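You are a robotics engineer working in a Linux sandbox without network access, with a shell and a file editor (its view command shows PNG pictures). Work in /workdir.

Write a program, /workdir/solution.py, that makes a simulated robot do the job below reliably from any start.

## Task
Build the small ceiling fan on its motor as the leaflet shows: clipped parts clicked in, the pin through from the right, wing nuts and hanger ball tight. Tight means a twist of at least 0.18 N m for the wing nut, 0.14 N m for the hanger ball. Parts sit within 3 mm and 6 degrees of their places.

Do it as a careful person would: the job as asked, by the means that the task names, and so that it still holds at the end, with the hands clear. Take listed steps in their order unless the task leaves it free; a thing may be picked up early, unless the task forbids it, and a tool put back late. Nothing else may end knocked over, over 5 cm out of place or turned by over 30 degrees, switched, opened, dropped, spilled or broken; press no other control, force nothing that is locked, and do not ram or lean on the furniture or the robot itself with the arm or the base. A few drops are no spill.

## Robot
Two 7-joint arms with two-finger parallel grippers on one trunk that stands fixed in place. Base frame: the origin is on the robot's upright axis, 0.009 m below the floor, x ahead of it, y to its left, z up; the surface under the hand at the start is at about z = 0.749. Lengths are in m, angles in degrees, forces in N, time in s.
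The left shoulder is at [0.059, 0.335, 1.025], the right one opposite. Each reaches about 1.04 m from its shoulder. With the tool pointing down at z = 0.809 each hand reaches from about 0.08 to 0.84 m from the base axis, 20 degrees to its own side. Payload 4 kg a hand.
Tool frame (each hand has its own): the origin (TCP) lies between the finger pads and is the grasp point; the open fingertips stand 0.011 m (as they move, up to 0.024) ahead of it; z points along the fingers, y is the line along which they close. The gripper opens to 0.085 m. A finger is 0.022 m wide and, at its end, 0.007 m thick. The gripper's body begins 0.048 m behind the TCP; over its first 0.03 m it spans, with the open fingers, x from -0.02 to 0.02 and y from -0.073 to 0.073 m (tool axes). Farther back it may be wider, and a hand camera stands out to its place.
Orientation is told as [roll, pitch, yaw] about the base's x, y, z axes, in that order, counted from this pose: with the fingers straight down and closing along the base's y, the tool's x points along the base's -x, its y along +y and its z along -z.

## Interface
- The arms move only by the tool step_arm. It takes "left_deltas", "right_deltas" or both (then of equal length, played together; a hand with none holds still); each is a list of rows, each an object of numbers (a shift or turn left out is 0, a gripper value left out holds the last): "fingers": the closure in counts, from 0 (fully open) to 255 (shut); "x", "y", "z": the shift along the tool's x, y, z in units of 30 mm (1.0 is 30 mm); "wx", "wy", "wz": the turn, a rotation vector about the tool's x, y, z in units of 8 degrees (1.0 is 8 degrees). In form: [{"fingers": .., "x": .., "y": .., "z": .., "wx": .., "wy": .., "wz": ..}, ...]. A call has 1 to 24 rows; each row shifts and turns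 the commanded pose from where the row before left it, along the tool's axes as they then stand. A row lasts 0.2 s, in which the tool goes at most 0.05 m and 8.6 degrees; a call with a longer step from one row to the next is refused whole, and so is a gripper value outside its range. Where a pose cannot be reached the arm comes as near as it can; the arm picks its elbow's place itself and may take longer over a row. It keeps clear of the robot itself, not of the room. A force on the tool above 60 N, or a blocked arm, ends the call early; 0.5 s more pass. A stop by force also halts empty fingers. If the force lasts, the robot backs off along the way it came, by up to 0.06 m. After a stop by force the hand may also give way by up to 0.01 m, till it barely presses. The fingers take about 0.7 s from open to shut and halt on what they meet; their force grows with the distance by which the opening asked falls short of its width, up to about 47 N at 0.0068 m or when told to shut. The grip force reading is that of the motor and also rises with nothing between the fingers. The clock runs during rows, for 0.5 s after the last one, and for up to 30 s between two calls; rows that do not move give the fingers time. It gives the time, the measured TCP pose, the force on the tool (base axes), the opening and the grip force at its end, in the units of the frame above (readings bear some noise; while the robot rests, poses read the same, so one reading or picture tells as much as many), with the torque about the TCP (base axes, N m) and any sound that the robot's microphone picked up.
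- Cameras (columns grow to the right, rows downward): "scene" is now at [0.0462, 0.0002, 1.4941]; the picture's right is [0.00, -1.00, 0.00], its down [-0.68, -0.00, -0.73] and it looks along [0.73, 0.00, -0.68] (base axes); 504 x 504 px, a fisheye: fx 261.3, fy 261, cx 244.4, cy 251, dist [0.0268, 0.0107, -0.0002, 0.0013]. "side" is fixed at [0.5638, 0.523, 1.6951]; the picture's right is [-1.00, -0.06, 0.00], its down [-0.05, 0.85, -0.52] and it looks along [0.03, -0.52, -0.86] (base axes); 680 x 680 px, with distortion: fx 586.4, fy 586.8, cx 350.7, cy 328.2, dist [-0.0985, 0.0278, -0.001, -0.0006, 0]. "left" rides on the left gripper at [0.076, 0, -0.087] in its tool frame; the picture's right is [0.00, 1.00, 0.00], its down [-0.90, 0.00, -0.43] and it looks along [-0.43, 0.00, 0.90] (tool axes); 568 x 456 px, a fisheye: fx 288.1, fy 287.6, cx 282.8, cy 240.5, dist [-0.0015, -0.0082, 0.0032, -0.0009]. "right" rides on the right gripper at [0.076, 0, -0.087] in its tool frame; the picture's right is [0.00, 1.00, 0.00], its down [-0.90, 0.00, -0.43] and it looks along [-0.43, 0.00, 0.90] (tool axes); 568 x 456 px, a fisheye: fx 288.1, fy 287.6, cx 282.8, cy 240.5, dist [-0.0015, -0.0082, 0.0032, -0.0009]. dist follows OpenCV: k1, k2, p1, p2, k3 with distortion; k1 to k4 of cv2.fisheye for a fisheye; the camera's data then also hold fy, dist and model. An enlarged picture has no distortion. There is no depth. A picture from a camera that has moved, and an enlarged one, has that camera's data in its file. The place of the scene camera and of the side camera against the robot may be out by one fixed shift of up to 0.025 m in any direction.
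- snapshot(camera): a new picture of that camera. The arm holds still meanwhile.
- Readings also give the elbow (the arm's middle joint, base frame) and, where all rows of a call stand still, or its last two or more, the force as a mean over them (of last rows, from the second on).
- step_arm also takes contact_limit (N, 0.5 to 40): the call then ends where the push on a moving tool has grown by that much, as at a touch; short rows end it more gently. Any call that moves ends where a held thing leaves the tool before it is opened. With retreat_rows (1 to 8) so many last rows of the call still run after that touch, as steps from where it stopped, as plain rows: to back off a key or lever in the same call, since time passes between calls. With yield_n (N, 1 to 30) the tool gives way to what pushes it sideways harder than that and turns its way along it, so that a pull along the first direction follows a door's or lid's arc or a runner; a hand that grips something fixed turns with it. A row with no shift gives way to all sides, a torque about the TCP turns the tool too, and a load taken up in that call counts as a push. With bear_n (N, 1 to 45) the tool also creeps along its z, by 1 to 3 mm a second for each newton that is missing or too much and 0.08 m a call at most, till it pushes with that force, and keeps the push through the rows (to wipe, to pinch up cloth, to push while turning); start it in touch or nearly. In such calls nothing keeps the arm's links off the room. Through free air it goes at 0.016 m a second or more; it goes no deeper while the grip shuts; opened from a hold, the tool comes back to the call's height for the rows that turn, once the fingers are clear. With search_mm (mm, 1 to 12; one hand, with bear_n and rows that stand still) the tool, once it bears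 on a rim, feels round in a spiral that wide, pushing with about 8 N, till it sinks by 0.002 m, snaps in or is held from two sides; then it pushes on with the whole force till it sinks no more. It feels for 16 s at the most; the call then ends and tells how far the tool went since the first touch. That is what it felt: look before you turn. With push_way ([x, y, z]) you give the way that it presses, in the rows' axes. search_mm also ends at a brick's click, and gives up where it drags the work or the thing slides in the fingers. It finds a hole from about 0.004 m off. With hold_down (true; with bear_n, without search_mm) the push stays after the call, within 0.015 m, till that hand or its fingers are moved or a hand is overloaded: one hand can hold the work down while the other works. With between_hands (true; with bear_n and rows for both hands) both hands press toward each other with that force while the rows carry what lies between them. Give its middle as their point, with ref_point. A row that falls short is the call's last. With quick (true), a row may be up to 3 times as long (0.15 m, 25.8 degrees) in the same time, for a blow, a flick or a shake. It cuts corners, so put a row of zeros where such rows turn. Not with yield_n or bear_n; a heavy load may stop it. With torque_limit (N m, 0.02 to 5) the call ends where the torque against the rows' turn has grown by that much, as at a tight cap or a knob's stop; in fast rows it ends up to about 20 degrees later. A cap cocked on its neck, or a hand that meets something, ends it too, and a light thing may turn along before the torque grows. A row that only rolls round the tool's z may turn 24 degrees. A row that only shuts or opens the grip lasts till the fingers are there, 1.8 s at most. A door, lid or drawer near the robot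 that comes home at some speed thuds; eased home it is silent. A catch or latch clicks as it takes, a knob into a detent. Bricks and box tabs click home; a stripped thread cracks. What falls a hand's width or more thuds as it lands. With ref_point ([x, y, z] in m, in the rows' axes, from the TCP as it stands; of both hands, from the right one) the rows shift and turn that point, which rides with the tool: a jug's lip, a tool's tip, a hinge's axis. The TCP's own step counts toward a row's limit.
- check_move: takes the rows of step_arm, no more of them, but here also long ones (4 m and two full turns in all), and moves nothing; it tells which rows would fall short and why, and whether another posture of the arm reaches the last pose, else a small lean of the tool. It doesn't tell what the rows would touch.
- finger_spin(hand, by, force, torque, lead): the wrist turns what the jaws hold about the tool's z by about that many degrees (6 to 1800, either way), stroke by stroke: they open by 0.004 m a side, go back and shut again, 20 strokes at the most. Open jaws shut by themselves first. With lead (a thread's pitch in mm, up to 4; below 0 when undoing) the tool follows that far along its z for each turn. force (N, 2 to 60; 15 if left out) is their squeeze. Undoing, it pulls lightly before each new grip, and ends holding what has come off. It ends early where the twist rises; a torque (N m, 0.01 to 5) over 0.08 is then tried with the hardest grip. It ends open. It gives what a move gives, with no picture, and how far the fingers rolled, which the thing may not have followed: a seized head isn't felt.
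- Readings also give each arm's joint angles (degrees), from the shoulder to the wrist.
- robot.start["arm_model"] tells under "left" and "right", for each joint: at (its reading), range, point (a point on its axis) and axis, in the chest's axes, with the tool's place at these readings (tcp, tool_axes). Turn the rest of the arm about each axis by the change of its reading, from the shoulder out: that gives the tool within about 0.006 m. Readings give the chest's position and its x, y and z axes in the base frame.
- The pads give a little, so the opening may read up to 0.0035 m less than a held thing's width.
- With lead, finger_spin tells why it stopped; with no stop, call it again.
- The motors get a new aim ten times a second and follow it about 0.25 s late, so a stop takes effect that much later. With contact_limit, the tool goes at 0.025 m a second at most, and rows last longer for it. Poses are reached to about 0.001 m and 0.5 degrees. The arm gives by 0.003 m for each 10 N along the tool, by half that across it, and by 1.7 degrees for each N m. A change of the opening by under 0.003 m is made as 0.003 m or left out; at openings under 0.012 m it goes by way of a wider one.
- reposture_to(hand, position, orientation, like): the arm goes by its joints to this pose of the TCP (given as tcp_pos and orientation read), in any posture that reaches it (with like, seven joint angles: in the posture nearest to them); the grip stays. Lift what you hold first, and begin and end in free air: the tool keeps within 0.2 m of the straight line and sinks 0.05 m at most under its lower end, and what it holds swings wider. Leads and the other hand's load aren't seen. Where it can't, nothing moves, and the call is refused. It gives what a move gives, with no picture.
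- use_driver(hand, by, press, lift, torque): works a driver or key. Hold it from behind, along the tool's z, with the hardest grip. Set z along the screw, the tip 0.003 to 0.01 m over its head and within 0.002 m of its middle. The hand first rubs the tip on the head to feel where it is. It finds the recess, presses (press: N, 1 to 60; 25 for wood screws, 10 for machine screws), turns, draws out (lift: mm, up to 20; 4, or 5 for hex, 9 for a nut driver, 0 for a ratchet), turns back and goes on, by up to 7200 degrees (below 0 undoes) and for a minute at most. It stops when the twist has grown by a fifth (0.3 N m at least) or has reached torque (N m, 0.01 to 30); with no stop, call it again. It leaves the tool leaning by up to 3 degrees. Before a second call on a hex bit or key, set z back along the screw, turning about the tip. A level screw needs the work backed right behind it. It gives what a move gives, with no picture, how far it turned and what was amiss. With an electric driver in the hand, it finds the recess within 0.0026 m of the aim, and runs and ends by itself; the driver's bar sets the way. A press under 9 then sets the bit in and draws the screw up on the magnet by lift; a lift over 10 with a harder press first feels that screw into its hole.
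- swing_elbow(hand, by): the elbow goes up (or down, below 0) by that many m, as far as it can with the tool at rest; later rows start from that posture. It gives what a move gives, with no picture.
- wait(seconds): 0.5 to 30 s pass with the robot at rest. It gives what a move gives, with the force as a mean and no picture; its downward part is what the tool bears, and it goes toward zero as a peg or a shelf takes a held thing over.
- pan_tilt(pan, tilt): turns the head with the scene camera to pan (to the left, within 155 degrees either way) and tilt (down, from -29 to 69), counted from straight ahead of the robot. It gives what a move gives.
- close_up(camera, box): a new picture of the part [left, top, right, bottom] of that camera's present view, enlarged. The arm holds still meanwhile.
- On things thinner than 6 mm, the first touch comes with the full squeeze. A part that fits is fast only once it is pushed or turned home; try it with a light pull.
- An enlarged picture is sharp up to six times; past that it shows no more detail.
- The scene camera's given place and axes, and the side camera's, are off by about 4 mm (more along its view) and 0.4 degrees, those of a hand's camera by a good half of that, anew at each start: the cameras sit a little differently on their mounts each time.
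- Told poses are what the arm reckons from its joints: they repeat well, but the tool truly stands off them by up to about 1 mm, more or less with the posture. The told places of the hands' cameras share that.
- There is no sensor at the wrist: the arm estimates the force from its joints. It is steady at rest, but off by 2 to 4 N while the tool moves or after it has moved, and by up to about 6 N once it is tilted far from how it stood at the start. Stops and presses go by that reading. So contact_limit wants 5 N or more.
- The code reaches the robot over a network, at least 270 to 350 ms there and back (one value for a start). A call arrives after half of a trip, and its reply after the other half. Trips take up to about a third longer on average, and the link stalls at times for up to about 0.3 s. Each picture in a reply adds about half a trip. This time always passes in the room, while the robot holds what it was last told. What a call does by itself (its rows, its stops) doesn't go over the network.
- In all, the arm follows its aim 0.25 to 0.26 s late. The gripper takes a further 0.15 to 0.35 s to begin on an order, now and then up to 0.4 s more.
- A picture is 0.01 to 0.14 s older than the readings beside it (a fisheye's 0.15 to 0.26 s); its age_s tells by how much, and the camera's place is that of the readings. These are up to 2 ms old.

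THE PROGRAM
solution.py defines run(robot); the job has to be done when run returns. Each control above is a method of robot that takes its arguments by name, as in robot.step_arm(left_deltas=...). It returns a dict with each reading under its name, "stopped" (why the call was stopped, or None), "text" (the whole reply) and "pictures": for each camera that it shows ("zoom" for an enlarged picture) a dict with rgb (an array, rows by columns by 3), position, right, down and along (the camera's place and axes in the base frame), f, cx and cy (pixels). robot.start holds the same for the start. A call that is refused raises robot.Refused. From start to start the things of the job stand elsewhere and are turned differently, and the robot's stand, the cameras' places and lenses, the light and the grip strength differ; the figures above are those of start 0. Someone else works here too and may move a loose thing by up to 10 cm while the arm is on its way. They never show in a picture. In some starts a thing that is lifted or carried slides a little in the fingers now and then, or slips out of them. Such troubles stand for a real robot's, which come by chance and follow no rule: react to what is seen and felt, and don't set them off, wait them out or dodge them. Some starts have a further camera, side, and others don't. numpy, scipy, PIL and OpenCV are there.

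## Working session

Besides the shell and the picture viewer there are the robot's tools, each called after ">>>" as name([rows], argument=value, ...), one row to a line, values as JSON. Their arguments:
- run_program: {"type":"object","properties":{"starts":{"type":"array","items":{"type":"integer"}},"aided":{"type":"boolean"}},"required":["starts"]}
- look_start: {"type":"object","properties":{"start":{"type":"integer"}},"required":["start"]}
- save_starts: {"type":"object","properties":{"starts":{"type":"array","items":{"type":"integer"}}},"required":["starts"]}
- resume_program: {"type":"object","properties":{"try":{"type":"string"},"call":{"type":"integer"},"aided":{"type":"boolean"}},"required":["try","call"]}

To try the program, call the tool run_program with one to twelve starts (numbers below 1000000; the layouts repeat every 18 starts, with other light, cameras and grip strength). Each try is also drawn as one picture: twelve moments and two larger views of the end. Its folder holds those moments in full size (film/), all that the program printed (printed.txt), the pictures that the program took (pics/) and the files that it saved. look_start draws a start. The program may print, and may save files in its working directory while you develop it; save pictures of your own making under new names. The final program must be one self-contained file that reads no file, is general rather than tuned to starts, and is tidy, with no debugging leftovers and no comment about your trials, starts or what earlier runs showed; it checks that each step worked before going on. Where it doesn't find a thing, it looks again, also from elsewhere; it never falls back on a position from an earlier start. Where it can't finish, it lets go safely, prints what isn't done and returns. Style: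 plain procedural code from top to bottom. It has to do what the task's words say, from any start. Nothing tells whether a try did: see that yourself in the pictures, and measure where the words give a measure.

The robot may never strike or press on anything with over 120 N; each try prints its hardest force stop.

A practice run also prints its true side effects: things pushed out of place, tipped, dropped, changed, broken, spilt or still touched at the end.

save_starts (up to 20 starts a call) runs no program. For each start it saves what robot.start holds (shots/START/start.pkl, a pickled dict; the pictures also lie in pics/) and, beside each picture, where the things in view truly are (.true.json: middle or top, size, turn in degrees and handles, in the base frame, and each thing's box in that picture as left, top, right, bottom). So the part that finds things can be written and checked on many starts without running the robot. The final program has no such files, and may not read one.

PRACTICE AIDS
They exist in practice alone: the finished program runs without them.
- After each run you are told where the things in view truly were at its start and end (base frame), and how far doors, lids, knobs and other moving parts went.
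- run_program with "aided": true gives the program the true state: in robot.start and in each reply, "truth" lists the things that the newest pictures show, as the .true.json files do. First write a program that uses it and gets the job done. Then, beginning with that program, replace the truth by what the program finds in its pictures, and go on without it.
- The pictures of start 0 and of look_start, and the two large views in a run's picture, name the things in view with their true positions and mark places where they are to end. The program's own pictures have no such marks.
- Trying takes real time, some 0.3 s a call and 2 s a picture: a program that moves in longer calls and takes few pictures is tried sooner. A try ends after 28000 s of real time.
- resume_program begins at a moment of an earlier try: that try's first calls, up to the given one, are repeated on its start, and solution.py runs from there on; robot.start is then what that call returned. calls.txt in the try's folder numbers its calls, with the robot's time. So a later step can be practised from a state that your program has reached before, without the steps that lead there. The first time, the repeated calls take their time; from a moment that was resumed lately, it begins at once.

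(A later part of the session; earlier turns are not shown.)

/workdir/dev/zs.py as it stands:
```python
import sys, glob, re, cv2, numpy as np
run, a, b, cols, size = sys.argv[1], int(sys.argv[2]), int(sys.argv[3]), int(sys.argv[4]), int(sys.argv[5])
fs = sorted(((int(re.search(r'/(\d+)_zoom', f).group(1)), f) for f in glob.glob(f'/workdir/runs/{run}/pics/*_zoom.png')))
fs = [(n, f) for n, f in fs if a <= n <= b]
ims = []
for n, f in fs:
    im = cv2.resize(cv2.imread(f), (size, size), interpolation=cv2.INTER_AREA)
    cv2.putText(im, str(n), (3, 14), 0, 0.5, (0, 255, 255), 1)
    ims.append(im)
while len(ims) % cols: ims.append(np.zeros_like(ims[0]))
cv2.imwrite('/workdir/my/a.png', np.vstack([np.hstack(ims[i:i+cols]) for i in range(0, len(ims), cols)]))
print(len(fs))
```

```bash
cd /workdir && cat dev/p1*.py; cat dev/x_dev.py
```

```text
"""Builds the small ceiling fan in the order of its leaflet.

The motor and the parts are found by fitting their shapes to pictures from the hands' cameras. Each part is carried
to its seat, by way of the open bench where it needs another grip, and is clicked, pushed or screwed home. It counts
as fitted once it is seen in its place; after a setback it is looked for and measured anew.

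Lengths are in mm and angles in degrees. A pose is a 4 x 4 matrix in the base frame.
"""
import warnings

import cv2
import numpy as np
from scipy import ndimage
from scipy.spatial import KDTree
from scipy.spatial.transform import Rotation

X, Y, Z = np.eye(3)
HANDS = ("right", "left")
STATE = {}


class Failed(Exception):
    """A step did not work out; it may be tried again."""


# ---------------------------------------------------------------- poses

def second(pair):
    return pair[1]


def unit(v):
    return v / np.maximum(np.linalg.norm(v, axis=-1, keepdims=True), 1e-12)


def wrap(angle):
    return (angle + 180.0) % 360.0 - 180.0


def heading(v):
    return np.degrees(np.arctan2(v[..., 1], v[..., 0]))


def between(a, b):
    return np.degrees(np.arccos(np.clip(np.sum(unit(a) * unit(b), -1), -1, 1)))


def between_about(a, b, axis):
    return np.degrees(np.arctan2(np.sum(np.cross(a, b) * axis, -1), np.sum(a * b, -1)))


def shift(x=0.0, y=0.0, z=0.0):
    pose = np.eye(4)
    pose[:3, 3] = x, y, z
    return pose


def turn(vector):
    pose = np.eye(4)
    pose[:3, :3] = cv2.Rodrigues(np.radians(np.asarray(vector, float)))[0]
    return pose


def about(point, rotation):
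    return shift(*point) @ turn(rotation) @ shift(*-point)


def turn_of(pose):
    return Rotation.from_matrix(pose[:3, :3]).as_rotvec(degrees=True)


def inverse(pose):
    return np.linalg.inv(pose)


def moved(pose, points):
    return np.asarray(points, float) @ pose[:3, :3].T + pose[:3, 3]


def swing(a, b):
    """The shortest turn that takes direction a to direction b."""
    axis = np.cross(a, b)
    return unit(axis if np.linalg.norm(axis) > 1e-9 else np.cross(a, [0.6, 0.64, 0.48])) * between(a, b)


def gap(a, b):
    return np.linalg.norm(a[:3, 3] - b[:3, 3]), np.linalg.norm(turn_of(inverse(a) @ b))


# ---------------------------------------------------------------- the arms

DOWN = np.diag([-1.0, 1.0, -1.0, 1.0])
UPPER_ARM, FOREARM, HAND = 421.0, 314.3, 309.5


def call(name, **arguments):
    reply = getattr(STATE["robot"], name)(**arguments)
    if "left_tcp_pos" in reply:
        STATE["reading"] = reply
    STATE["heard"] += reply.get("heard", "")
    return reply


def read(hand, name):
    return np.array(STATE["reading"][f"{hand}_{name}"], float)


def other(hand):
    return "left" if hand == "right" else "right"


def tool(hand):
    pose = shift(*1000 * read(hand, "tcp_pos"))
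    pose[:3, :3] = Rotation.from_euler("xyz", read(hand, "orientation"), degrees=True).as_matrix()
    return pose @ DOWN


def opening(hand):
    return 1000 * float(read(hand, "grip_width"))


def fingertip(width):
    """How far the fingertips stand ahead of the TCP at this opening."""
    return np.sqrt(57.15 ** 2 - (width / 2 - 5.5) ** 2) - 32.9


def shoulder(hand):
    start = STATE["start"]
    point = np.array(start["arm_model"][hand]["point"][1]) @ np.array(start["chest axes"])
    return 1000 * (point + start["chest position"])


def posture(hand, poses):
    """With the elbow up: the arm's stretch, the wrist's three angles and the elbow's place."""
    along, across = poses[..., :3, 2], poses[..., :3, 1]
    wrist = poses[..., :3, 3] - HAND * along - shoulder(hand)
    stretch = np.linalg.norm(wrist, axis=-1)
    hinge = unit(np.cross(Z, wrist))
    cosine = np.clip((UPPER_ARM ** 2 + stretch ** 2 - FOREARM ** 2) / (2 * UPPER_ARM * stretch), -1, 1)[..., None]
    elbow = UPPER_ARM * (cosine * unit(wrist) + np.sqrt(1 - cosine ** 2) * np.cross(unit(wrist), hinge))
    forearm = unit(wrist - elbow)
    bend_axis = unit(np.cross(forearm, along))
    return (stretch, between_about(hinge, bend_axis, forearm), between(forearm, along),
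            between_about(bend_axis, -across, -along), elbow + shoulder(hand))


def strain(hand, poses):
    """0 for an easy pose, more near the joints' ends or across the trunk, infinite out of reach."""
    stretch, roll, bend, twist, elbow = posture(hand, poses)
    inward = heading(elbow - shoulder(hand)) * (1 if hand == "right" else -1)
    shares = np.array([(stretch - 690) / 40, (340 - stretch) / 60, (bend - 98) / 15, (45 - bend) / 27,
                       (abs(roll) - 85) / 70, (abs(twist) - 135) / 33, (inward - 38) / 16])
    return np.where(shares.max(0) > 1, np.inf, np.tensordot([3, 3, 3, 3, 25, 3, 3], np.maximum(shares, 0) ** 2, 1))


def line(start, goal, pace=45.0):
    """Poses on the straight way to the goal, no more than one row apart."""
    distance, angle = gap(start, goal)
    count = int(max(distance / pace, angle / 8.3)) + 1
    return [shift(*(goal - start)[:3, 3] * t) @ start @ turn(turn_of(inverse(start) @ goal) * t)
            for t in np.arange(1, count + 1) / count]


def to_polar(hand, pose, twist):
    """A pose as the wrist's bearing and range from the shoulder, the height, two leans and the roll."""
    wrist = moved(pose, -HAND * Z) - shoulder(hand)
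    local = turn(-Z * heading(wrist)) @ pose
    lean = swing(-Z, local[:3, 2])
    roll = heading((turn(-lean) @ local)[:3, 0])
    return np.array([heading(wrist), np.hypot(*wrist[:2]), pose[2, 3], *lean[:2], twist + wrap(roll - twist)])


def from_polar(hand, values):
    """The reverse, drawn in toward the shoulder where the arm would be too short."""
    bearing, extent, height, lean_x, lean_y, roll = values
    pose = turn([lean_x, lean_y, 0]) @ turn(Z * (roll + 180)) @ DOWN
    rise = height - HAND * pose[2, 2] - shoulder(hand)[2]
    wrist = shift(min(extent, np.sqrt(732 ** 2 - rise ** 2)), 0, rise)
    return shift(*shoulder(hand)) @ turn(Z * bearing) @ wrist @ pose @ shift(0, 0, HAND)


def within_reach(hand, pose):
    return from_polar(hand, to_polar(hand, pose, 0))


def rows_along(start, path):
    rows = []
    for before, after in zip([start] + path[:-1], path):
        change = inverse(before) @ after
        values = [*change[:3, 3] / 30, *turn_of(change) / 8]
        rows.append(dict(zip(("x", "y", "z", "wx", "wy", "wz"), map(float, values))))
    return rows


def step(hand, rows, **options):
    reply = call("step_arm", **{f"{hand}_deltas": rows}, **options)
    if STATE["load"] and "left the tool" in (reply["stopped"] or ""):
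        raise Failed(f"the {STATE['load']['thing']['name']} has slipped out")
    return reply


def follow(hand, path, **options):
    rows = rows_along(tool(hand), path)
    for first in range(0, len(rows), 24):
        reply = step(hand, rows[first:first + 24], **options)
        if reply["stopped"]:
            break
    return reply


def path_through(hand, waypoints, pace):
    return [pose for start, end in zip([tool(hand), *waypoints], waypoints) for pose in line(start, end, pace)]


def sweep(hand, waypoints, pace=45.0):
    """Goes through free air by way of these poses."""
    if stopped := follow(hand, path_through(hand, waypoints, pace))["stopped"]:
        raise Failed(stopped)
    note("short", gap(tool(hand), waypoints[-1]), read(hand, "joint angles"), posture(hand, waypoints[-1])[:4]) if max(gap(tool(hand), waypoints[-1])) > 5 else None


def reach(hand, goal, tolerance=0.35):
    """Goes straight to a pose nearby and makes up for what the arm falls short."""
    for _ in range(3):
        distance, angle = gap(tool(hand), goal)
        if distance > tolerance or angle > 2 * tolerance:
            sweep(hand, [goal], 15)
    if max(gap(tool(hand), goal)) > 2.5:
        raise Failed("the arm fell short")


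def jaws(width):
    return {"fingers": float(np.interp(width, [0, 24.8, 52.1, 85.3], [255, 180, 100, 0]))}


def fingers(hand, width):
    return step(hand, [jaws(width)])


def reposture(hand, goal):
    """Goes to the pose by the joints, to end with the elbow up."""
    _, roll, bend, twist, elbow = posture(hand, goal)
    side = 1 if hand == "right" else -1
    upper = elbow - shoulder(hand)
    fold = between(upper, goal[:3, 3] - HAND * goal[:3, 2] - elbow)
    like = [side * heading(upper), between(Z, upper), 0, fold, -side * roll, bend, side * twist]
    with warnings.catch_warnings():
        warnings.simplefilter("ignore")
        angles = Rotation.from_matrix((goal @ DOWN)[:3, :3]).as_euler("xyz", degrees=True)
    return call("reposture_to", hand=hand, position=(goal[:3, 3] / 1000).tolist(),
                orientation=angles.tolist(), like=[float(v) for v in like])


import pickle, time, glob, traceback, os
np.set_printoptions(suppress=True, precision=2, linewidth=250)
TN={'small blade':'blade','blade clamp':'clamp','short downrod':'downrod','clevis pin':'pin','yoke cover':'yoke cover','ceiling canopy':'canopy','wing nut':'wing nut'}
DEV = {"calls": 0, "clock": 0}
def _fmt(a):
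    if isinstance(a, (float, np.floating)): return "%.2f" % a
    if isinstance(a, (tuple, list)): return "(" + " ".join(_fmt(x) for x in a) + ")"
    if isinstance(a, dict): return "{" + " ".join(f"{k}:{_fmt(v)}" for k, v in a.items()) + "}"
    return str(a)
def note(*a):
    with open("log.txt", "a") as f: print("%d t%.0f" % (DEV["calls"], DEV["clock"]), *map(_fmt, a), file=f)
def extra(r): return {k: r[k] for k in r if k not in STATE['start'] and k not in ('truth', 'pictures', 'stopped') and 'joints allow' not in k and 'mean force' not in k and 'stops so far' not in k and 'stopped in' not in k}
_call = call
def call(name, **arguments):
    DEV["calls"] += 1
    r = _call(name, **arguments)
    DEV["clock"] = r.get("clock", DEV["clock"]); DEV["last"] = name
    if r.get("stopped") and "contact_limit" not in arguments: note("STOPPED", name, r["stopped"])
    if "truth" in r: DEV["truth"] = r["truth"]
    for k in r:
        if "sound" in k or "heard" in k: note("SOUND", k, r[k])
    return r
def keep(tag, view, things=(), models=()):
    im = np.ascontiguousarray(view['rgb'][:, :, ::-1].clip(0, 255).astype('uint8'))
    items = [(PARTS[t["name"]]["model"], t["pose"]) for t in things] + list(models)
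    for i, (model, pose) in enumerate(items):
        s, o = seen_edges(model, pose, view, [moved(p, m["faces"]) for j, (m, p) in enumerate(items) if j != i])
        for p, k in zip(project(view, moved(pose, model['points'][s])), o): cv2.circle(im, tuple((p * 16).round().astype(int).tolist()), 10, (0, 0, 255) if k else (0, 255, 255), -1, cv2.LINE_AA, 4)
    for t in things:
        c = [(np.linalg.norm(e := middle_of(t["name"], t["pose"]) - 1000 * np.array(q["centre"])), e, q.get("tilt"), q.get("yaw")) for q in DEV.get("truth", []) if TN.get(q["name"]) == t["name"]]
        if c and tag[-1] != "a":
            c = min(c, key=lambda x: x[0]); note("   err" + "!!!" * int(c[0] > 2.5), tag, t["name"], c[1], "tilt %.0f/%s" % (between(t["pose"][:3, 2], Z), c[2]))
    cv2.imwrite("k%04d_%s.jpg" % (DEV["calls"], tag), im)
def checkpoint(tag, move=None):
    if DEV["last"] == "close_up": call("wait", seconds=0.5)
    if move: DEV["move"] = move
    note("== CHECKPOINT", tag)
    state = {k: v for k, v in STATE.items() if k != "robot"}
    state["start"] = state["start"] | {"pictures": {k: v | {"rgb": np.broadcast_to(0, v["rgb"].shape[:2] + (0,))} for k, v in state["start"]["pictures"].items()}}
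    pickle.dump((state, DEV), open("ck_%d_%.1f.pkl" % (DEV["calls"], DEV["clock"]), "wb"))
def show(h, r, tag=''): note(tag, r['stopped'], tool(h)[:3, 3], read(h, 'contact_force'), read(h, 'torque'), 'w%.1f' % opening(h), extra(r))
def which():
    for f in glob.glob('/workdir/shots/*/start.pkl'):
        if np.allclose(pickle.load(open(f,'rb'))['right_tcp_pos'], STATE['start']['right_tcp_pos'], atol=3e-4): return int(f.split('/')[-2])
_run = run
def run(robot):
    t0 = time.time()
    try:
        if "arm_model" in robot.start and robot.start["clock"] < 1: _run(robot)
        else:
            best = None
            for f in sorted(glob.glob("/workdir/runs/*/ck_*.pkl")):
                dt = abs(float(f[:-4].split("_")[-1]) - robot.start["clock"])
                if dt < 3:
                    state, dev = pickle.load(open(f, "rb"))
                    e = dt + sum(1000 * np.abs(np.array(state["reading"][h + "_tcp_pos"]) - robot.start[h + "_tcp_pos"]).sum() for h in HANDS)
                    if best is None or e <= best[0]: best = (e, f, state, dev)
            STATE.update(best[2], robot=robot, reading=robot.start); STATE.setdefault("tried", []); STATE["failures"] = 0; DEV.update(best[3]); note("resumed", best[0], best[1])
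            globals().get("experiment", assemble)()
    except BaseException:
        note(traceback.format_exc())
    if "truth" in DEV and "motor" in STATE: pickle.dump((DEV["truth"], STATE["motor"]), open("end.pkl", "wb"))
    note("real time", time.time() - t0, "cpu", time.process_time())
```

>>> resume_program(try="043_start404814", call=871)

```text
start 404814: the program ran to its end; ended at 1585 s after 2 calls; force stops 0; side effects: none; picture: runs/046_start404814/film.png
truly, at the start (base frame, m): small blade middle [0.498, 0.401, 0.748], turned -92.0 degrees; blade clamp middle [0.766, -0.208, 0.756], turned -10.0 degrees; small blade middle [0.717, 0.412, 0.757], turned -81.0 degrees; blade clamp middle [0.762, -0.27, 0.756], turned -4.0 degrees; small blade middle [0.639, 0.198, 0.745], turned 176.0 degrees; blade clamp middle [0.762, -0.323, 0.756], turned -5.0 degrees; small blade middle [0.856, 0.218, 0.748], turned 73.0 degrees; blade clamp middle [0.754, -0.388, 0.756], turned -6.0 degrees; short downrod middle [0.611, -0.207, 0.807], turned -94.0 degrees; clevis pin middle [0.592, -0.165, 0.745], turned -175.0 degrees; yoke cover middle [0.484, -0.19, 0.767], turned -107.0 degrees; ceiling canopy middle [0.474, -0.308, 0.756], turned -91.0 degrees; wing nut middle [0.683, -0.131, 0.746], turned 57.0 degrees; wing nut middle [0.79, -0.154, 0.746], turned 76.0 degrees; wing nut middle [0.683, -0.343, 0.748], turned -33.0 degrees; wing nut middle [0.688, -0.398, 0.746], turned 29.0 degrees
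truly, at the end (base frame, m): small blade middle [0.758, -0.089, 0.794], turned -57.0 degrees; blade clamp middle [0.695, 0.011, 0.803], turned 168.0 degrees; small blade middle [0.546, -0.066, 0.794], turned -140.0 degrees; blade clamp middle [0.599, -0.021, 0.8], turned 40.0 degrees; small blade middle [0.566, 0.153, 0.794], turned 129.0 degrees; blade clamp middle [0.609, 0.1, 0.8], turned -51.0 degrees; small blade middle [0.783, 0.134, 0.794], turned 41.0 degrees; blade clamp middle [0.73, 0.089, 0.8], turned 41.0 degrees; short downrod middle [0.611, -0.207, 0.807], turned -94.0 degrees; clevis pin middle [0.592, -0.165, 0.745], turned -175.0 degrees; yoke cover middle [0.492, 0.038, 0.767], turned -152.0 degrees; ceiling canopy middle [0.474, -0.308, 0.756], turned -91.0 degrees; wing nut middle [0.683, -0.131, 0.746], turned 57.0 degrees; wing nut middle [0.609, 0.1, 0.812], turned 128.0 degrees; wing nut middle [0.683, -0.343, 0.748], turned -33.0 degrees; wing nut middle [0.688, -0.398, 0.746], turned 29.0 degrees
clock: 1584.3
left_tcp_pos: [0.2463, 0.7283, 1.0398]
left_orientation: [0.2, -0.1, -114.2]
left_contact_force: [1.2, 1.2, -1.5]
left_torque: [-0.12, 0.28, 0.1]
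left_grip_width: 0.0847
left_finger_force: 0.1
left_joint angles: [-68.6, 18.9, -4.7, 84.8, 1.4, 76.5, -2.0]
left_elbow: [0.104, 0.458, 1.423]
right_tcp_pos: [0.6077, 0.1, 0.8634]
right_orientation: [1.2, 1.3, -79.1]
right_contact_force: [0.2, -1.8, -0.8]
right_torque: [0.59, 0.0, -0.04]
right_grip_width: 0.0252
right_finger_force: 0.0
right_joint angles: [31.9, 65.0, -23.9, 33.8, 21.3, 81.9, 55.9]
right_elbow: [0.386, -0.1341, 1.2052]
right joints allow a turn about the tool's z of: [240.0, -120.0]
chest position: [0.0, 0.0001, 1.0248]
chest axes: [[1.0, 0.0, 0.0], [0.0, 1.0, 0.0], [0.0, 0.0, 1.0]]
head pan, tilt: [0.1, 47.9]
```

```bash
cd /workdir && sed -n 805,872p runs/043_start404814/calls.txt | awk '{printf "%s %s %s| ", $1,$2,substr($4,1,4)}'; cat runs/046_start404814/printed.txt
```

```text
805 1417.9 step| 806 1419.3 step| 807 1420.8 step| 808 1422.1 wait| 809 1422.4 clos| 810 1427.2 step| 811 1428.6 step| 812 1429.8 step| 813 1431.0 step| 814 1432.3 step| 815 1433.7 step| 816 1438.3 step| 817 1439.3 step| 818 1440.3 step| 819 1441.4 step| 820 1442.6 step| 821 1446.6 step| 822 1451.1 step| 823 1452.1 step| 824 1453.4 step| 825 1457.4 step| 826 1462.0 step| 827 1463.3 step| 828 1467.3 step| 829 1471.9 step| 830 1473.1 step| 831 1477.1 step| 832 1481.9 step| 833 1483.0 step| 834 1484.2 step| 835 1488.4 step| 836 1493.2 step| 837 1494.2 step| 838 1495.2 step| 839 1496.4 step| 840 1500.5 step| 841 1505.1 step| 842 1506.3 step| 843 1510.3 step| 844 1515.0 step| 845 1516.0 step| 846 1517.1 step| 847 1518.4 step| 848 1522.5 step| 849 1528.0 step| 850 1529.0 step| 851 1530.2 step| 852 1534.2 step| 853 1539.6 step| 854 1540.8 step| 855 1544.9 step| 856 1549.7 step| 857 1550.7 step| 858 1552.0 step| 859 1556.0 step| 860 1560.7 step| 861 1562.0 step| 862 1566.5 step| 863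 1571.2 step| 864 1572.4 step| 865 1574.2 step| 866 1575.4 step| 867 1578.0 step| 868 1579.5 step| 869 1581.6 step| 870 1583.1 step| 871 1584.3 step| 872 1587.1 step| clock: 1584.3
left_tcp_pos: [0.2463, 0.7283, 1.0398]
left_orientation: [0.2, -0.1, -114.2]
left_contact_force: [1.2, 1.2, -1.5]
left_torque: [-0.12, 0.28, 0.1]
left_grip_width: 0.0847
left_finger_force: 0.1
left_joint angles: [-68.6, 18.9, -4.7, 84.8, 1.4, 76.5, -2.0]
left_elbow: [0.104, 0.458, 1.423]
right_tcp_pos: [0.6077, 0.1, 0.8634]
right_orientation: [1.2, 1.3, -79.1]
right_contact_force: [0.2, -1.8, -0.8]
right_torque: [0.59, 0.0, -0.04]
right_grip_width: 0.0252
right_finger_force: 0.0
right_joint angles: [31.9, 65.0, -23.9, 33.8, 21.3, 81.9, 55.9]
right_elbow: [0.386, -0.1341, 1.2052]
right joints allow a turn about the tool's z of: [240.0, -120.0]
chest position: [0.0, 0.0001, 1.0248]
chest axes: [[1.0, 0.0, 0.0], [0.0, 1.0, 0.0], [0.0, 0.0, 1.0]]
head pan, tilt: [0.1, 47.9]
```

>>> resume_program(try="043_start404814", call=862)

```text
start 404814: the program ran to its end; ended at 1568 s after 2 calls; force stops 0; side effects: cf nut1 is still touched; picture: runs/047_start404814/film.png
truly, at the start (base frame, m): small blade middle [0.498, 0.401, 0.748], turned -92.0 degrees; blade clamp middle [0.766, -0.208, 0.756], turned -10.0 degrees; small blade middle [0.717, 0.412, 0.757], turned -81.0 degrees; blade clamp middle [0.762, -0.27, 0.756], turned -4.0 degrees; small blade middle [0.639, 0.198, 0.745], turned 176.0 degrees; blade clamp middle [0.762, -0.323, 0.756], turned -5.0 degrees; small blade middle [0.856, 0.218, 0.748], turned 73.0 degrees; blade clamp middle [0.754, -0.388, 0.756], turned -6.0 degrees; short downrod middle [0.611, -0.207, 0.807], turned -94.0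 degrees; clevis pin middle [0.592, -0.165, 0.745], turned -175.0 degrees; yoke cover middle [0.484, -0.19, 0.767], turned -107.0 degrees; ceiling canopy middle [0.474, -0.308, 0.756], turned -91.0 degrees; wing nut middle [0.683, -0.131, 0.746], turned 57.0 degrees; wing nut middle [0.79, -0.154, 0.746], turned 76.0 degrees; wing nut middle [0.683, -0.343, 0.748], turned -33.0 degrees; wing nut middle [0.688, -0.398, 0.746], turned 29.0 degrees
truly, at the end (base frame, m): small blade middle [0.758, -0.088, 0.795], turned -56.0 degrees; blade clamp middle [0.695, 0.01, 0.803], turned 169.0 degrees; small blade middle [0.546, -0.066, 0.794], turned -140.0 degrees; blade clamp middle [0.599, -0.022, 0.8], turned 40.0 degrees; small blade middle [0.565, 0.153, 0.794], turned 129.0 degrees; blade clamp middle [0.609, 0.099, 0.8], turned -50.0 degrees; small blade middle [0.782, 0.134, 0.794], turned 41.0 degrees; blade clamp middle [0.73, 0.089, 0.8], turned 41.0 degrees; short downrod middle [0.611, -0.207, 0.807], turned -94.0 degrees; clevis pin middle [0.592, -0.165, 0.745], turned -175.0 degrees; yoke cover middle [0.492, 0.038, 0.767], turned -152.0 degrees; ceiling canopy middle [0.474, -0.308, 0.756], turned -91.0 degrees; wing nut middle [0.683, -0.131, 0.746], turned 57.0 degrees; wing nut middle [0.609, 0.099, 0.812], turned 163.0 degrees; wing nut middle [0.683, -0.343, 0.748], turned -33.0 degrees; wing nut middle [0.688, -0.398, 0.746], turned 29.0 degrees
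clock: 1566.5
left_tcp_pos: [0.2463, 0.7284, 1.0398]
left_orientation: [0.2, -0.1, -114.2]
left_contact_force: [0.9, 0.6, -2.0]
left_torque: [-0.04, 0.22, 0.1]
left_grip_width: 0.0847
left_finger_force: 0.1
left_joint angles: [-68.6, 18.9, -4.7, 84.8, 1.4, 76.5, -2.1]
left_elbow: [0.104, 0.458, 1.423]
right_tcp_pos: [0.6078, 0.0984, 0.8384]
right_orientation: [-2.1, 0.3, 141.3]
right_contact_force: [0.1, -0.1, 0.2]
right_torque: [0.55, -0.14, 0.19]
right_grip_width: 0.0129
right_finger_force: 10.6
right_joint angles: [49.3, 66.2, 41.5, 39.7, -38.4, 80.7, -62.7]
right_elbow: [0.317, -0.0421, 1.1912]
right joints allow a turn about the tool's z of: [110.0, -250.0]
chest position: [0.0, 0.0001, 1.0248]
chest axes: [[1.0, 0.0, 0.0], [0.0, 1.0, 0.0], [0.0, 0.0, 1.0]]
head pan, tilt: [0.1, 47.9]
```

>>> resume_program(try="043_start404814", call=848)

```text
start 404814: the program ran to its end; ended at 1524 s after 2 calls; force stops 0; side effects: cf nut1 is still touched; picture: runs/048_start404814/film.png
truly, at the start (base frame, m): small blade middle [0.498, 0.401, 0.748], turned -92.0 degrees; blade clamp middle [0.766, -0.208, 0.756], turned -10.0 degrees; small blade middle [0.717, 0.412, 0.757], turned -81.0 degrees; blade clamp middle [0.762, -0.27, 0.756], turned -4.0 degrees; small blade middle [0.639, 0.198, 0.745], turned 176.0 degrees; blade clamp middle [0.762, -0.323, 0.756], turned -5.0 degrees; small blade middle [0.856, 0.218, 0.748], turned 73.0 degrees; blade clamp middle [0.754, -0.388, 0.756], turned -6.0 degrees; short downrod middle [0.611, -0.207, 0.807], turned -94.0 degrees; clevis pin middle [0.592, -0.165, 0.745], turned -175.0 degrees; yoke cover middle [0.484, -0.19, 0.767], turned -107.0 degrees; ceiling canopy middle [0.474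, -0.308, 0.756], turned -91.0 degrees; wing nut middle [0.683, -0.131, 0.746], turned 57.0 degrees; wing nut middle [0.79, -0.154, 0.746], turned 76.0 degrees; wing nut middle [0.683, -0.343, 0.748], turned -33.0 degrees; wing nut middle [0.688, -0.398, 0.746], turned 29.0 degrees
truly, at the end (base frame, m): small blade middle [0.759, -0.088, 0.795], turned -56.0 degrees; blade clamp middle [0.695, 0.011, 0.803], turned 169.0 degrees; small blade middle [0.547, -0.066, 0.794], turned -140.0 degrees; blade clamp middle [0.6, -0.022, 0.8], turned 40.0 degrees; small blade middle [0.564, 0.152, 0.794], turned 130.0 degrees; blade clamp middle [0.608, 0.099, 0.8], turned -50.0 degrees; small blade middle [0.782, 0.135, 0.794], turned 41.0 degrees; blade clamp middle [0.729, 0.09, 0.8], turned 41.0 degrees; short downrod middle [0.611, -0.207, 0.807], turned -94.0 degrees; clevis pin middle [0.592, -0.165, 0.745], turned -175.0 degrees; yoke cover middle [0.492, 0.038, 0.767], turned -152.0 degrees; ceiling canopy middle [0.474, -0.308, 0.756], turned -91.0 degrees; wing nut middle [0.683, -0.131, 0.746], turned 57.0 degrees; wing nut middle [0.608, 0.099, 0.813], turned 163.0 degrees; wing nut middle [0.683, -0.343, 0.748], turned -33.0 degrees; wing nut middle [0.688, -0.398, 0.746], turned 29.0 degrees
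clock: 1522.5
left_tcp_pos: [0.2463, 0.7283, 1.0399]
left_orientation: [0.2, -0.1, -114.2]
left_contact_force: [1.3, -0.2, -2.2]
left_torque: [0.13, 0.32, 0.1]
left_grip_width: 0.0847
left_finger_force: 0.1
left_joint angles: [-68.6, 18.9, -4.8, 84.8, 1.4, 76.5, -2.1]
left_elbow: [0.104, 0.458, 1.423]
right_tcp_pos: [0.6078, 0.098, 0.8403]
right_orientation: [-2.0, 0.4, 140.9]
right_contact_force: [-1.0, -1.7, -1.8]
right_torque: [0.32, -0.06, -0.01]
right_grip_width: 0.0136
right_finger_force: 1.0
right_joint angles: [50.0, 66.7, 44.8, 39.4, -41.1, 81.9, -62.3]
right_elbow: [0.315, -0.0371, 1.1872]
right joints allow a turn about the tool's z of: [120.0, -250.0]
chest position: [0.0, 0.0001, 1.0248]
chest axes: [[1.0, 0.0, 0.0], [0.0, 1.0, 0.0], [0.0, 0.0, 1.0]]
head pan, tilt: [0.1, 47.9]
```

>>> resume_program(try="043_start404814", call=831)

```text
start 404814: the program ran to its end; ended at 1478 s after 2 calls; force stops 0; side effects: cf nut1 is still touched; picture: runs/049_start404814/film.png
truly, at the start (base frame, m): small blade middle [0.498, 0.401, 0.748], turned -92.0 degrees; blade clamp middle [0.766, -0.208, 0.756], turned -10.0 degrees; small blade middle [0.717, 0.412, 0.757], turned -81.0 degrees; blade clamp middle [0.762, -0.27, 0.756], turned -4.0 degrees; small blade middle [0.639, 0.198, 0.745], turned 176.0 degrees; blade clamp middle [0.762, -0.323, 0.756], turned -5.0 degrees; small blade middle [0.856, 0.218, 0.748], turned 73.0 degrees; blade clamp middle [0.754, -0.388, 0.756], turned -6.0 degrees; short downrod middle [0.611, -0.207, 0.807], turned -94.0 degrees; clevis pin middle [0.592, -0.165, 0.745], turned -175.0 degrees; yoke cover middle [0.484, -0.19, 0.767], turned -107.0 degrees; ceiling canopy middle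 [0.474, -0.308, 0.756], turned -91.0 degrees; wing nut middle [0.683, -0.131, 0.746], turned 57.0 degrees; wing nut middle [0.79, -0.154, 0.746], turned 76.0 degrees; wing nut middle [0.683, -0.343, 0.748], turned -33.0 degrees; wing nut middle [0.688, -0.398, 0.746], turned 29.0 degrees
truly, at the end (base frame, m): small blade middle [0.765, -0.083, 0.794], turned -50.0 degrees; blade clamp middle [0.721, -0.031, 0.8], turned -50.0 degrees; small blade middle [0.547, -0.067, 0.794], turned -140.0 degrees; blade clamp middle [0.6, -0.022, 0.8], turned 40.0 degrees; small blade middle [0.564, 0.152, 0.794], turned 130.0 degrees; blade clamp middle [0.608, 0.099, 0.8], turned -50.0 degrees; small blade middle [0.782, 0.136, 0.794], turned 40.0 degrees; blade clamp middle [0.73, 0.09, 0.8], turned 41.0 degrees; short downrod middle [0.611, -0.207, 0.807], turned -94.0 degrees; clevis pin middle [0.592, -0.165, 0.745], turned -175.0 degrees; yoke cover middle [0.492, 0.038, 0.767], turned -152.0 degrees; ceiling canopy middle [0.474, -0.308, 0.756], turned -91.0 degrees; wing nut middle [0.683, -0.131, 0.746], turned 57.0 degrees; wing nut middle [0.608, 0.099, 0.815], turned 161.0 degrees; wing nut middle [0.683, -0.343, 0.748], turned -33.0 degrees; wing nut middle [0.688, -0.398, 0.746], turned 29.0 degrees
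clock: 1477.1
left_tcp_pos: [0.2464, 0.7283, 1.0399]
left_orientation: [0.2, -0.1, -114.2]
left_contact_force: [2.1, -0.3, -1.4]
left_torque: [0.18, 0.43, 0.12]
left_grip_width: 0.0847
left_finger_force: 0.1
left_joint angles: [-68.7, 18.9, -4.9, 84.8, 1.4, 76.5, -2.1]
left_elbow: [0.104, 0.458, 1.423]
right_tcp_pos: [0.6068, 0.0982, 0.8416]
right_orientation: [-2.0, 0.1, 140.5]
right_contact_force: [-1.5, -2.2, -1.2]
right_torque: [0.41, -0.33, 0.09]
right_grip_width: 0.0123
right_finger_force: 0.9
right_joint angles: [49.5, 66.1, 42.4, 39.4, -39.2, 81.5, -63.3]
right_elbow: [0.317, -0.0411, 1.1912]
right joints allow a turn about the tool's z of: [110.0, -250.0]
chest position: [0.0, 0.0001, 1.0248]
chest axes: [[1.0, 0.0, 0.0], [0.0, 1.0, 0.0], [0.0, 0.0, 1.0]]
head pan, tilt: [0.1, 47.9]
```

>>> resume_program(try="043_start404814", call=840)

```text
start 404814: the program ran to its end; ended at 1502 s after 2 calls; force stops 0; side effects: cf nut1 is still touched; picture: runs/050_start404814/film.png
truly, at the start (base frame, m): small blade middle [0.498, 0.401, 0.748], turned -92.0 degrees; blade clamp middle [0.766, -0.208, 0.756], turned -10.0 degrees; small blade middle [0.717, 0.412, 0.757], turned -81.0 degrees; blade clamp middle [0.762, -0.27, 0.756], turned -4.0 degrees; small blade middle [0.639, 0.198, 0.745], turned 176.0 degrees; blade clamp middle [0.762, -0.323, 0.756], turned -5.0 degrees; small blade middle [0.856, 0.218, 0.748], turned 73.0 degrees; blade clamp middle [0.754, -0.388, 0.756], turned -6.0 degrees; short downrod middle [0.611, -0.207, 0.807], turned -94.0 degrees; clevis pin middle [0.592, -0.165, 0.745], turned -175.0 degrees; yoke cover middle [0.484, -0.19, 0.767], turned -107.0 degrees; ceiling canopy middle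 [0.474, -0.308, 0.756], turned -91.0 degrees; wing nut middle [0.683, -0.131, 0.746], turned 57.0 degrees; wing nut middle [0.79, -0.154, 0.746], turned 76.0 degrees; wing nut middle [0.683, -0.343, 0.748], turned -33.0 degrees; wing nut middle [0.688, -0.398, 0.746], turned 29.0 degrees
truly, at the end (base frame, m): small blade middle [0.759, -0.088, 0.795], turned -56.0 degrees; blade clamp middle [0.695, 0.011, 0.803], turned 169.0 degrees; small blade middle [0.547, -0.066, 0.794], turned -140.0 degrees; blade clamp middle [0.6, -0.022, 0.8], turned 40.0 degrees; small blade middle [0.564, 0.152, 0.794], turned 130.0 degrees; blade clamp middle [0.608, 0.099, 0.8], turned -50.0 degrees; small blade middle [0.782, 0.135, 0.794], turned 41.0 degrees; blade clamp middle [0.729, 0.09, 0.8], turned 41.0 degrees; short downrod middle [0.611, -0.207, 0.807], turned -94.0 degrees; clevis pin middle [0.592, -0.165, 0.745], turned -175.0 degrees; yoke cover middle [0.492, 0.038, 0.767], turned -152.0 degrees; ceiling canopy middle [0.474, -0.308, 0.756], turned -91.0 degrees; wing nut middle [0.683, -0.131, 0.746], turned 57.0 degrees; wing nut middle [0.608, 0.099, 0.814], turned 162.0 degrees; motor capacitor middle [0.69, 0.032, 0.803], turned -93.0 degrees; terminal block middle [0.638, 0.036, 0.802], turned -94.0 degrees
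clock: 1500.5
left_tcp_pos: [0.2463, 0.7283, 1.0399]
left_orientation: [0.2, -0.1, -114.2]
left_contact_force: [2.1, 0.1, -1.9]
left_torque: [0.08, 0.44, 0.11]
left_grip_width: 0.0847
left_finger_force: 0.1
left_joint angles: [-68.7, 18.9, -4.8, 84.8, 1.4, 76.5, -2.1]
left_elbow: [0.104, 0.458, 1.423]
right_tcp_pos: [0.6079, 0.0979, 0.8411]
right_orientation: [-2.3, 0.3, 140.8]
right_contact_force: [-3.0, -2.3, -2.2]
right_torque: [0.4, -0.39, -0.05]
right_grip_width: 0.0129
right_finger_force: 0.9
right_joint angles: [49.3, 65.8, 41.4, 40.0, -38.2, 80.6, -63.0]
right_elbow: [0.316, -0.0421, 1.1932]
right joints allow a turn about the tool's z of: [120.0, -250.0]
chest position: [0.0, 0.0001, 1.0248]
chest axes: [[1.0, 0.0, 0.0], [0.0, 1.0, 0.0], [0.0, 0.0, 1.0]]
head pan, tilt: [0.1, 47.9]
```

>>> resume_program(try="043_start404814", call=835)

```text
start 404814: the program ran to its end; ended at 1489 s after 2 calls; force stops 0; side effects: cf nut1 is still touched; picture: runs/051_start404814/film.png
truly, at the start (base frame, m): small blade middle [0.498, 0.401, 0.748], turned -92.0 degrees; blade clamp middle [0.766, -0.208, 0.756], turned -10.0 degrees; small blade middle [0.717, 0.412, 0.757], turned -81.0 degrees; blade clamp middle [0.762, -0.27, 0.756], turned -4.0 degrees; small blade middle [0.639, 0.198, 0.745], turned 176.0 degrees; blade clamp middle [0.762, -0.323, 0.756], turned -5.0 degrees; small blade middle [0.856, 0.218, 0.748], turned 73.0 degrees; blade clamp middle [0.754, -0.388, 0.756], turned -6.0 degrees; short downrod middle [0.611, -0.207, 0.807], turned -94.0 degrees; clevis pin middle [0.592, -0.165, 0.745], turned -175.0 degrees; yoke cover middle [0.484, -0.19, 0.767], turned -107.0 degrees; ceiling canopy middle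 [0.474, -0.308, 0.756], turned -91.0 degrees; wing nut middle [0.683, -0.131, 0.746], turned 57.0 degrees; wing nut middle [0.79, -0.154, 0.746], turned 76.0 degrees; wing nut middle [0.683, -0.343, 0.748], turned -33.0 degrees; wing nut middle [0.688, -0.398, 0.746], turned 29.0 degrees
truly, at the end (base frame, m): small blade middle [0.759, -0.088, 0.795], turned -56.0 degrees; blade clamp middle [0.695, 0.011, 0.803], turned 169.0 degrees; small blade middle [0.547, -0.066, 0.794], turned -140.0 degrees; blade clamp middle [0.6, -0.022, 0.8], turned 40.0 degrees; small blade middle [0.564, 0.152, 0.794], turned 130.0 degrees; blade clamp middle [0.609, 0.099, 0.8], turned -50.0 degrees; small blade middle [0.782, 0.135, 0.794], turned 41.0 degrees; blade clamp middle [0.73, 0.09, 0.8], turned 41.0 degrees; short downrod middle [0.611, -0.207, 0.807], turned -94.0 degrees; clevis pin middle [0.592, -0.165, 0.745], turned -175.0 degrees; yoke cover middle [0.492, 0.038, 0.767], turned -152.0 degrees; ceiling canopy middle [0.474, -0.308, 0.756], turned -91.0 degrees; wing nut middle [0.683, -0.131, 0.746], turned 57.0 degrees; wing nut middle [0.608, 0.099, 0.815], turned -18.0 degrees; motor capacitor middle [0.69, 0.032, 0.803], turned -93.0 degrees; terminal block middle [0.639, 0.036, 0.802], turned -94.0 degrees
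clock: 1488.4
left_tcp_pos: [0.2463, 0.7283, 1.0399]
left_orientation: [0.2, -0.1, -114.2]
left_contact_force: [1.4, -0.4, -1.4]
left_torque: [0.18, 0.33, 0.11]
left_grip_width: 0.0847
left_finger_force: 0.1
left_joint angles: [-68.7, 18.9, -4.8, 84.8, 1.4, 76.5, -2.1]
left_elbow: [0.104, 0.458, 1.423]
right_tcp_pos: [0.6078, 0.0979, 0.8419]
right_orientation: [-2.2, 0.0, 140.8]
right_contact_force: [-0.6, 1.4, 0.8]
right_torque: [0.07, -0.13, -0.1]
right_grip_width: 0.0129
right_finger_force: 0.9
right_joint angles: [49.8, 66.4, 44.5, 39.6, -41.2, 81.8, -62.2]
right_elbow: [0.315, -0.0391, 1.1892]
right joints allow a turn about the tool's z of: [120.0, -250.0]
chest position: [0.0, 0.0001, 1.0248]
chest axes: [[1.0, 0.0, 0.0], [0.0, 1.0, 0.0], [0.0, 0.0, 1.0]]
head pan, tilt: [0.1, 47.9]
```

>>> resume_program(try="043_start404814", call=834)

```text
start 404814: the program ran to its end; ended at 1485 s after 2 calls; force stops 0; side effects: none; picture: runs/052_start404814/film.png
truly, at the start (base frame, m): small blade middle [0.498, 0.401, 0.748], turned -92.0 degrees; blade clamp middle [0.766, -0.208, 0.756], turned -10.0 degrees; small blade middle [0.717, 0.412, 0.757], turned -81.0 degrees; blade clamp middle [0.762, -0.27, 0.756], turned -4.0 degrees; small blade middle [0.639, 0.198, 0.745], turned 176.0 degrees; blade clamp middle [0.762, -0.323, 0.756], turned -5.0 degrees; small blade middle [0.856, 0.218, 0.748], turned 73.0 degrees; blade clamp middle [0.754, -0.388, 0.756], turned -6.0 degrees; short downrod middle [0.611, -0.207, 0.807], turned -94.0 degrees; clevis pin middle [0.592, -0.165, 0.745], turned -175.0 degrees; yoke cover middle [0.484, -0.19, 0.767], turned -107.0 degrees; ceiling canopy middle [0.474, -0.308, 0.756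], turned -91.0 degrees; wing nut middle [0.683, -0.131, 0.746], turned 57.0 degrees; wing nut middle [0.79, -0.154, 0.746], turned 76.0 degrees; wing nut middle [0.683, -0.343, 0.748], turned -33.0 degrees; wing nut middle [0.688, -0.398, 0.746], turned 29.0 degrees
truly, at the end (base frame, m): small blade middle [0.765, -0.083, 0.794], turned -50.0 degrees; blade clamp middle [0.721, -0.031, 0.8], turned -50.0 degrees; small blade middle [0.547, -0.067, 0.794], turned -140.0 degrees; blade clamp middle [0.6, -0.022, 0.8], turned 40.0 degrees; small blade middle [0.564, 0.152, 0.794], turned 130.0 degrees; blade clamp middle [0.608, 0.099, 0.8], turned -50.0 degrees; small blade middle [0.782, 0.136, 0.794], turned 40.0 degrees; blade clamp middle [0.73, 0.09, 0.8], turned 41.0 degrees; short downrod middle [0.611, -0.207, 0.807], turned -94.0 degrees; clevis pin middle [0.592, -0.165, 0.745], turned -175.0 degrees; yoke cover middle [0.492, 0.038, 0.767], turned -152.0 degrees; ceiling canopy middle [0.474, -0.308, 0.756], turned -91.0 degrees; wing nut middle [0.683, -0.131, 0.746], turned 57.0 degrees; wing nut middle [0.608, 0.099, 0.815], turned 161.0 degrees; wing nut middle [0.683, -0.343, 0.748], turned -33.0 degrees; wing nut middle [0.688, -0.398, 0.746], turned 29.0 degrees
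clock: 1484.2
left_tcp_pos: [0.2463, 0.7283, 1.0398]
left_orientation: [0.2, -0.1, -114.2]
left_contact_force: [1.4, -0.3, -1.5]
left_torque: [0.18, 0.34, 0.11]
left_grip_width: 0.0847
left_finger_force: 0.1
left_joint angles: [-68.7, 18.9, -4.9, 84.8, 1.4, 76.5, -2.1]
left_elbow: [0.104, 0.458, 1.423]
right_tcp_pos: [0.6078, 0.0976, 0.8412]
right_orientation: [2.0, -1.0, -15.4]
right_contact_force: [-1.4, -1.2, -1.1]
right_torque: [0.33, -0.22, 0.05]
right_grip_width: 0.0123
right_finger_force: 0.0
right_joint angles: [26.5, 68.7, -44.9, 37.6, 41.6, 81.2, 112.4]
right_elbow: [0.412, -0.1621, 1.1822]
right joints allow a turn about the tool's z of: [310.0, -60.0]
chest position: [0.0, 0.0001, 1.0248]
chest axes: [[1.0, 0.0, 0.0], [0.0, 1.0, 0.0], [0.0, 0.0, 1.0]]
head pan, tilt: [0.1, 47.9]
```

```bash
cd /workdir && cat > solution.py <<'EOF'
def run(robot):
    r = robot.step_arm(right_deltas=[{"wz": 2.55}] * 10, torque_limit=0.45)
    print(r["text"][:1800])
EOF
```

```text
(no output)
```

>>> resume_program(try="043_start404814", call=834)

```text
start 404814: the program ran to its end; ended at 1489 s after 1 calls; force stops 0; side effects: cf nut1 is still touched; picture: runs/053_start404814/film.png
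truly, at the start (base frame, m): small blade middle [0.498, 0.401, 0.748], turned -92.0 degrees; blade clamp middle [0.766, -0.208, 0.756], turned -10.0 degrees; small blade middle [0.717, 0.412, 0.757], turned -81.0 degrees; blade clamp middle [0.762, -0.27, 0.756], turned -4.0 degrees; small blade middle [0.639, 0.198, 0.745], turned 176.0 degrees; blade clamp middle [0.762, -0.323, 0.756], turned -5.0 degrees; small blade middle [0.856, 0.218, 0.748], turned 73.0 degrees; blade clamp middle [0.754, -0.388, 0.756], turned -6.0 degrees; short downrod middle [0.611, -0.207, 0.807], turned -94.0 degrees; clevis pin middle [0.592, -0.165, 0.745], turned -175.0 degrees; yoke cover middle [0.484, -0.19, 0.767], turned -107.0 degrees; ceiling canopy middle [0.474, -0.308, 0.756], turned -91.0 degrees; wing nut middle [0.683, -0.131, 0.746], turned 57.0 degrees; wing nut middle [0.79, -0.154, 0.746], turned 76.0 degrees; wing nut middle [0.683, -0.343, 0.748], turned -33.0 degrees; wing nut middle [0.688, -0.398, 0.746], turned 29.0 degrees
truly, at the end (base frame, m): small blade middle [0.759, -0.088, 0.795], turned -56.0 degrees; blade clamp middle [0.695, 0.011, 0.803], turned 169.0 degrees; small blade middle [0.547, -0.066, 0.794], turned -140.0 degrees; blade clamp middle [0.6, -0.022, 0.8], turned 40.0 degrees; small blade middle [0.564, 0.152, 0.794], turned 130.0 degrees; blade clamp middle [0.609, 0.099, 0.8], turned -50.0 degrees; small blade middle [0.782, 0.135, 0.794], turned 41.0 degrees; blade clamp middle [0.73, 0.09, 0.8], turned 41.0 degrees; short downrod middle [0.611, -0.207, 0.807], turned -94.0 degrees; clevis pin middle [0.592, -0.165, 0.745], turned -175.0 degrees; yoke cover middle [0.492, 0.038, 0.767], turned -152.0 degrees; ceiling canopy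 middle [0.474, -0.308, 0.756], turned -91.0 degrees; wing nut middle [0.683, -0.131, 0.746], turned 57.0 degrees; wing nut middle [0.608, 0.099, 0.815], turned -18.0 degrees; motor capacitor middle [0.69, 0.032, 0.803], turned -93.0 degrees; terminal block middle [0.639, 0.036, 0.802], turned -94.0 degrees
clock: 1488.4
left_tcp_pos: [0.2463, 0.7283, 1.0399]
left_orientation: [0.2, -0.1, -114.2]
left_contact_force: [1.4, -0.4, -1.4]
left_torque: [0.18, 0.33, 0.11]
left_grip_width: 0.0847
left_finger_force: 0.0
left_joint angles: [-68.7, 18.9, -4.8, 84.8, 1.4, 76.5, -2.1]
left_elbow: [0.104, 0.458, 1.423]
right_tcp_pos: [0.6078, 0.0979, 0.8417]
right_orientation: [-2.2, 0.0, 140.8]
right_contact_force: [-0.6, 1.4, 0.8]
right_torque: [0.07, -0.13, -0.1]
right_grip_width: 0.0129
right_finger_force: 1.2
right_joint angles: [49.8, 66.4, 44.5, 39.6, -41.2, 81.8, -62.2]
right_elbow: [0.3152, -0.0391, 1.1888]
right joints allow a turn about the tool's z of: [120.0, -250.0]
chest position: [0.0, 0.0001, 1.0248]
chest axes: [[1.0, 0.0, 0.0], [0.0, 1.0, 0.0], [0.0, 0.0, 1.0]]
head pan, tilt: [0.1, 47.9]
```

```bash
cd /workdir && cat > solution.py <<'EOF'
def run(robot):
    robot.close_up(camera="right", box=[200, 220, 370, 390])
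    for k in range(10):
        r = robot.step_arm(right_deltas=[{"wz": 2.55}], torque_limit=0.45)
        print(r["clock"], r["stopped"], *[r["right_" + k] for k in ("tcp_pos", "orientation", "contact_force", "torque", "grip_width", "finger_force")], r.get("heard"))
        robot.close_up(camera="right", box=[200, 220, 370, 390])
EOF
```

```text
(no output)
```

>>> resume_program(try="043_start404814", call=834)

```text
start 404814: the program ran to its end; ended at 1501 s after 21 calls; force stops 0; side effects: cf nut1 is still touched; picture: runs/054_start404814/film.png
truly, at the start (base frame, m): small blade middle [0.498, 0.401, 0.748], turned -92.0 degrees; blade clamp middle [0.766, -0.208, 0.756], turned -10.0 degrees; small blade middle [0.717, 0.412, 0.757], turned -81.0 degrees; blade clamp middle [0.762, -0.27, 0.756], turned -4.0 degrees; small blade middle [0.639, 0.198, 0.745], turned 176.0 degrees; blade clamp middle [0.762, -0.323, 0.756], turned -5.0 degrees; small blade middle [0.856, 0.218, 0.748], turned 73.0 degrees; blade clamp middle [0.754, -0.388, 0.756], turned -6.0 degrees; short downrod middle [0.611, -0.207, 0.807], turned -94.0 degrees; clevis pin middle [0.592, -0.165, 0.745], turned -175.0 degrees; yoke cover middle [0.484, -0.19, 0.767], turned -107.0 degrees; ceiling canopy middle [0.474, -0.308, 0.756], turned -91.0 degrees; wing nut middle [0.683, -0.131, 0.746], turned 57.0 degrees; wing nut middle [0.79, -0.154, 0.746], turned 76.0 degrees; wing nut middle [0.683, -0.343, 0.748], turned -33.0 degrees; wing nut middle [0.688, -0.398, 0.746], turned 29.0 degrees
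truly, at the end (base frame, m): small blade middle [0.765, -0.083, 0.794], turned -50.0 degrees; blade clamp middle [0.721, -0.031, 0.8], turned -50.0 degrees; small blade middle [0.547, -0.067, 0.794], turned -140.0 degrees; blade clamp middle [0.6, -0.022, 0.8], turned 40.0 degrees; small blade middle [0.564, 0.152, 0.794], turned 130.0 degrees; blade clamp middle [0.608, 0.099, 0.8], turned -49.0 degrees; small blade middle [0.782, 0.136, 0.794], turned 40.0 degrees; blade clamp middle [0.73, 0.09, 0.8], turned 41.0 degrees; short downrod middle [0.611, -0.207, 0.807], turned -94.0 degrees; clevis pin middle [0.592, -0.165, 0.745], turned -175.0 degrees; yoke cover middle [0.492, 0.038, 0.767], turned -152.0 degrees; ceiling canopy middle [0.474, -0.308, 0.756], turned -91.0 degrees; wing nut middle [0.683, -0.131, 0.746], turned 57.0 degrees; wing nut middle [0.608, 0.099, 0.815], turned -18.0 degrees; motor capacitor middle [0.69, 0.032, 0.803], turned -93.0 degrees; terminal block middle [0.639, 0.036, 0.802], turned -94.0 degrees
1486.2 None [0.6079, 0.0978, 0.8413] [2.2, -0.1, -35.7] [-0.2, -2.2, -1.4] [0.5, -0.09, -0.04] 0.0123 0.1 None
1487.7 None [0.6077, 0.0979, 0.8411] [1.9, 0.5, -55.8] [0.2, -0.4, -1.5] [0.34, -0.14, 0.03] 0.0129 1.4 None
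1489.3 None [0.6078, 0.0978, 0.8413] [1.7, 1.1, -76.4] [0.0, -2.1, -1.2] [0.49, -0.12, -0.02] 0.0129 0.4 None
1490.8 None [0.6077, 0.0978, 0.8413] [1.1, 1.7, -96.7] [1.2, -1.6, -3.2] [0.49, 0.04, 0.03] 0.0129 1.1 None
1492.3 None [0.6078, 0.0976, 0.8414] [0.2, 2.1, -117.1] [0.3, -0.5, -1.1] [0.33, 0.04, 0.11] 0.0129 1.2 None
1493.8 None [0.6075, 0.0973, 0.8415] [-0.2, 2.0, -137.7] [-0.4, -1.6, -0.7] [0.41, -0.14, -0.03] 0.0129 1.0 None
1495.5 None [0.6077, 0.0977, 0.8417] [-1.0, 1.6, -158.0] [-1.8, -0.7, -1.8] [0.3, -0.17, 0.04] 0.0123 0.5 None
1497.1 None [0.6081, 0.0979, 0.8418] [-1.6, 1.1, -178.6] [-0.4, -0.9, -1.3] [0.42, -0.13, 0.07] 0.0129 1.3 None
1498.7 None [0.6081, 0.0978, 0.8418] [-2.1, 0.5, 161.3] [0.0, -2.6, -3.1] [0.59, 0.12, -0.04] 0.0129 1.1 None
1500.3 None [0.608, 0.0977, 0.8415] [-2.2, -0.2, 141.0] [-2.0, -1.3, -1.2] [0.44, -0.43, -0.06] 0.0129 0.7 None
```

```bash
cd /workdir && python3 dev/zs.py 054_start404814 0 5000 4 380
```

```text
11
```

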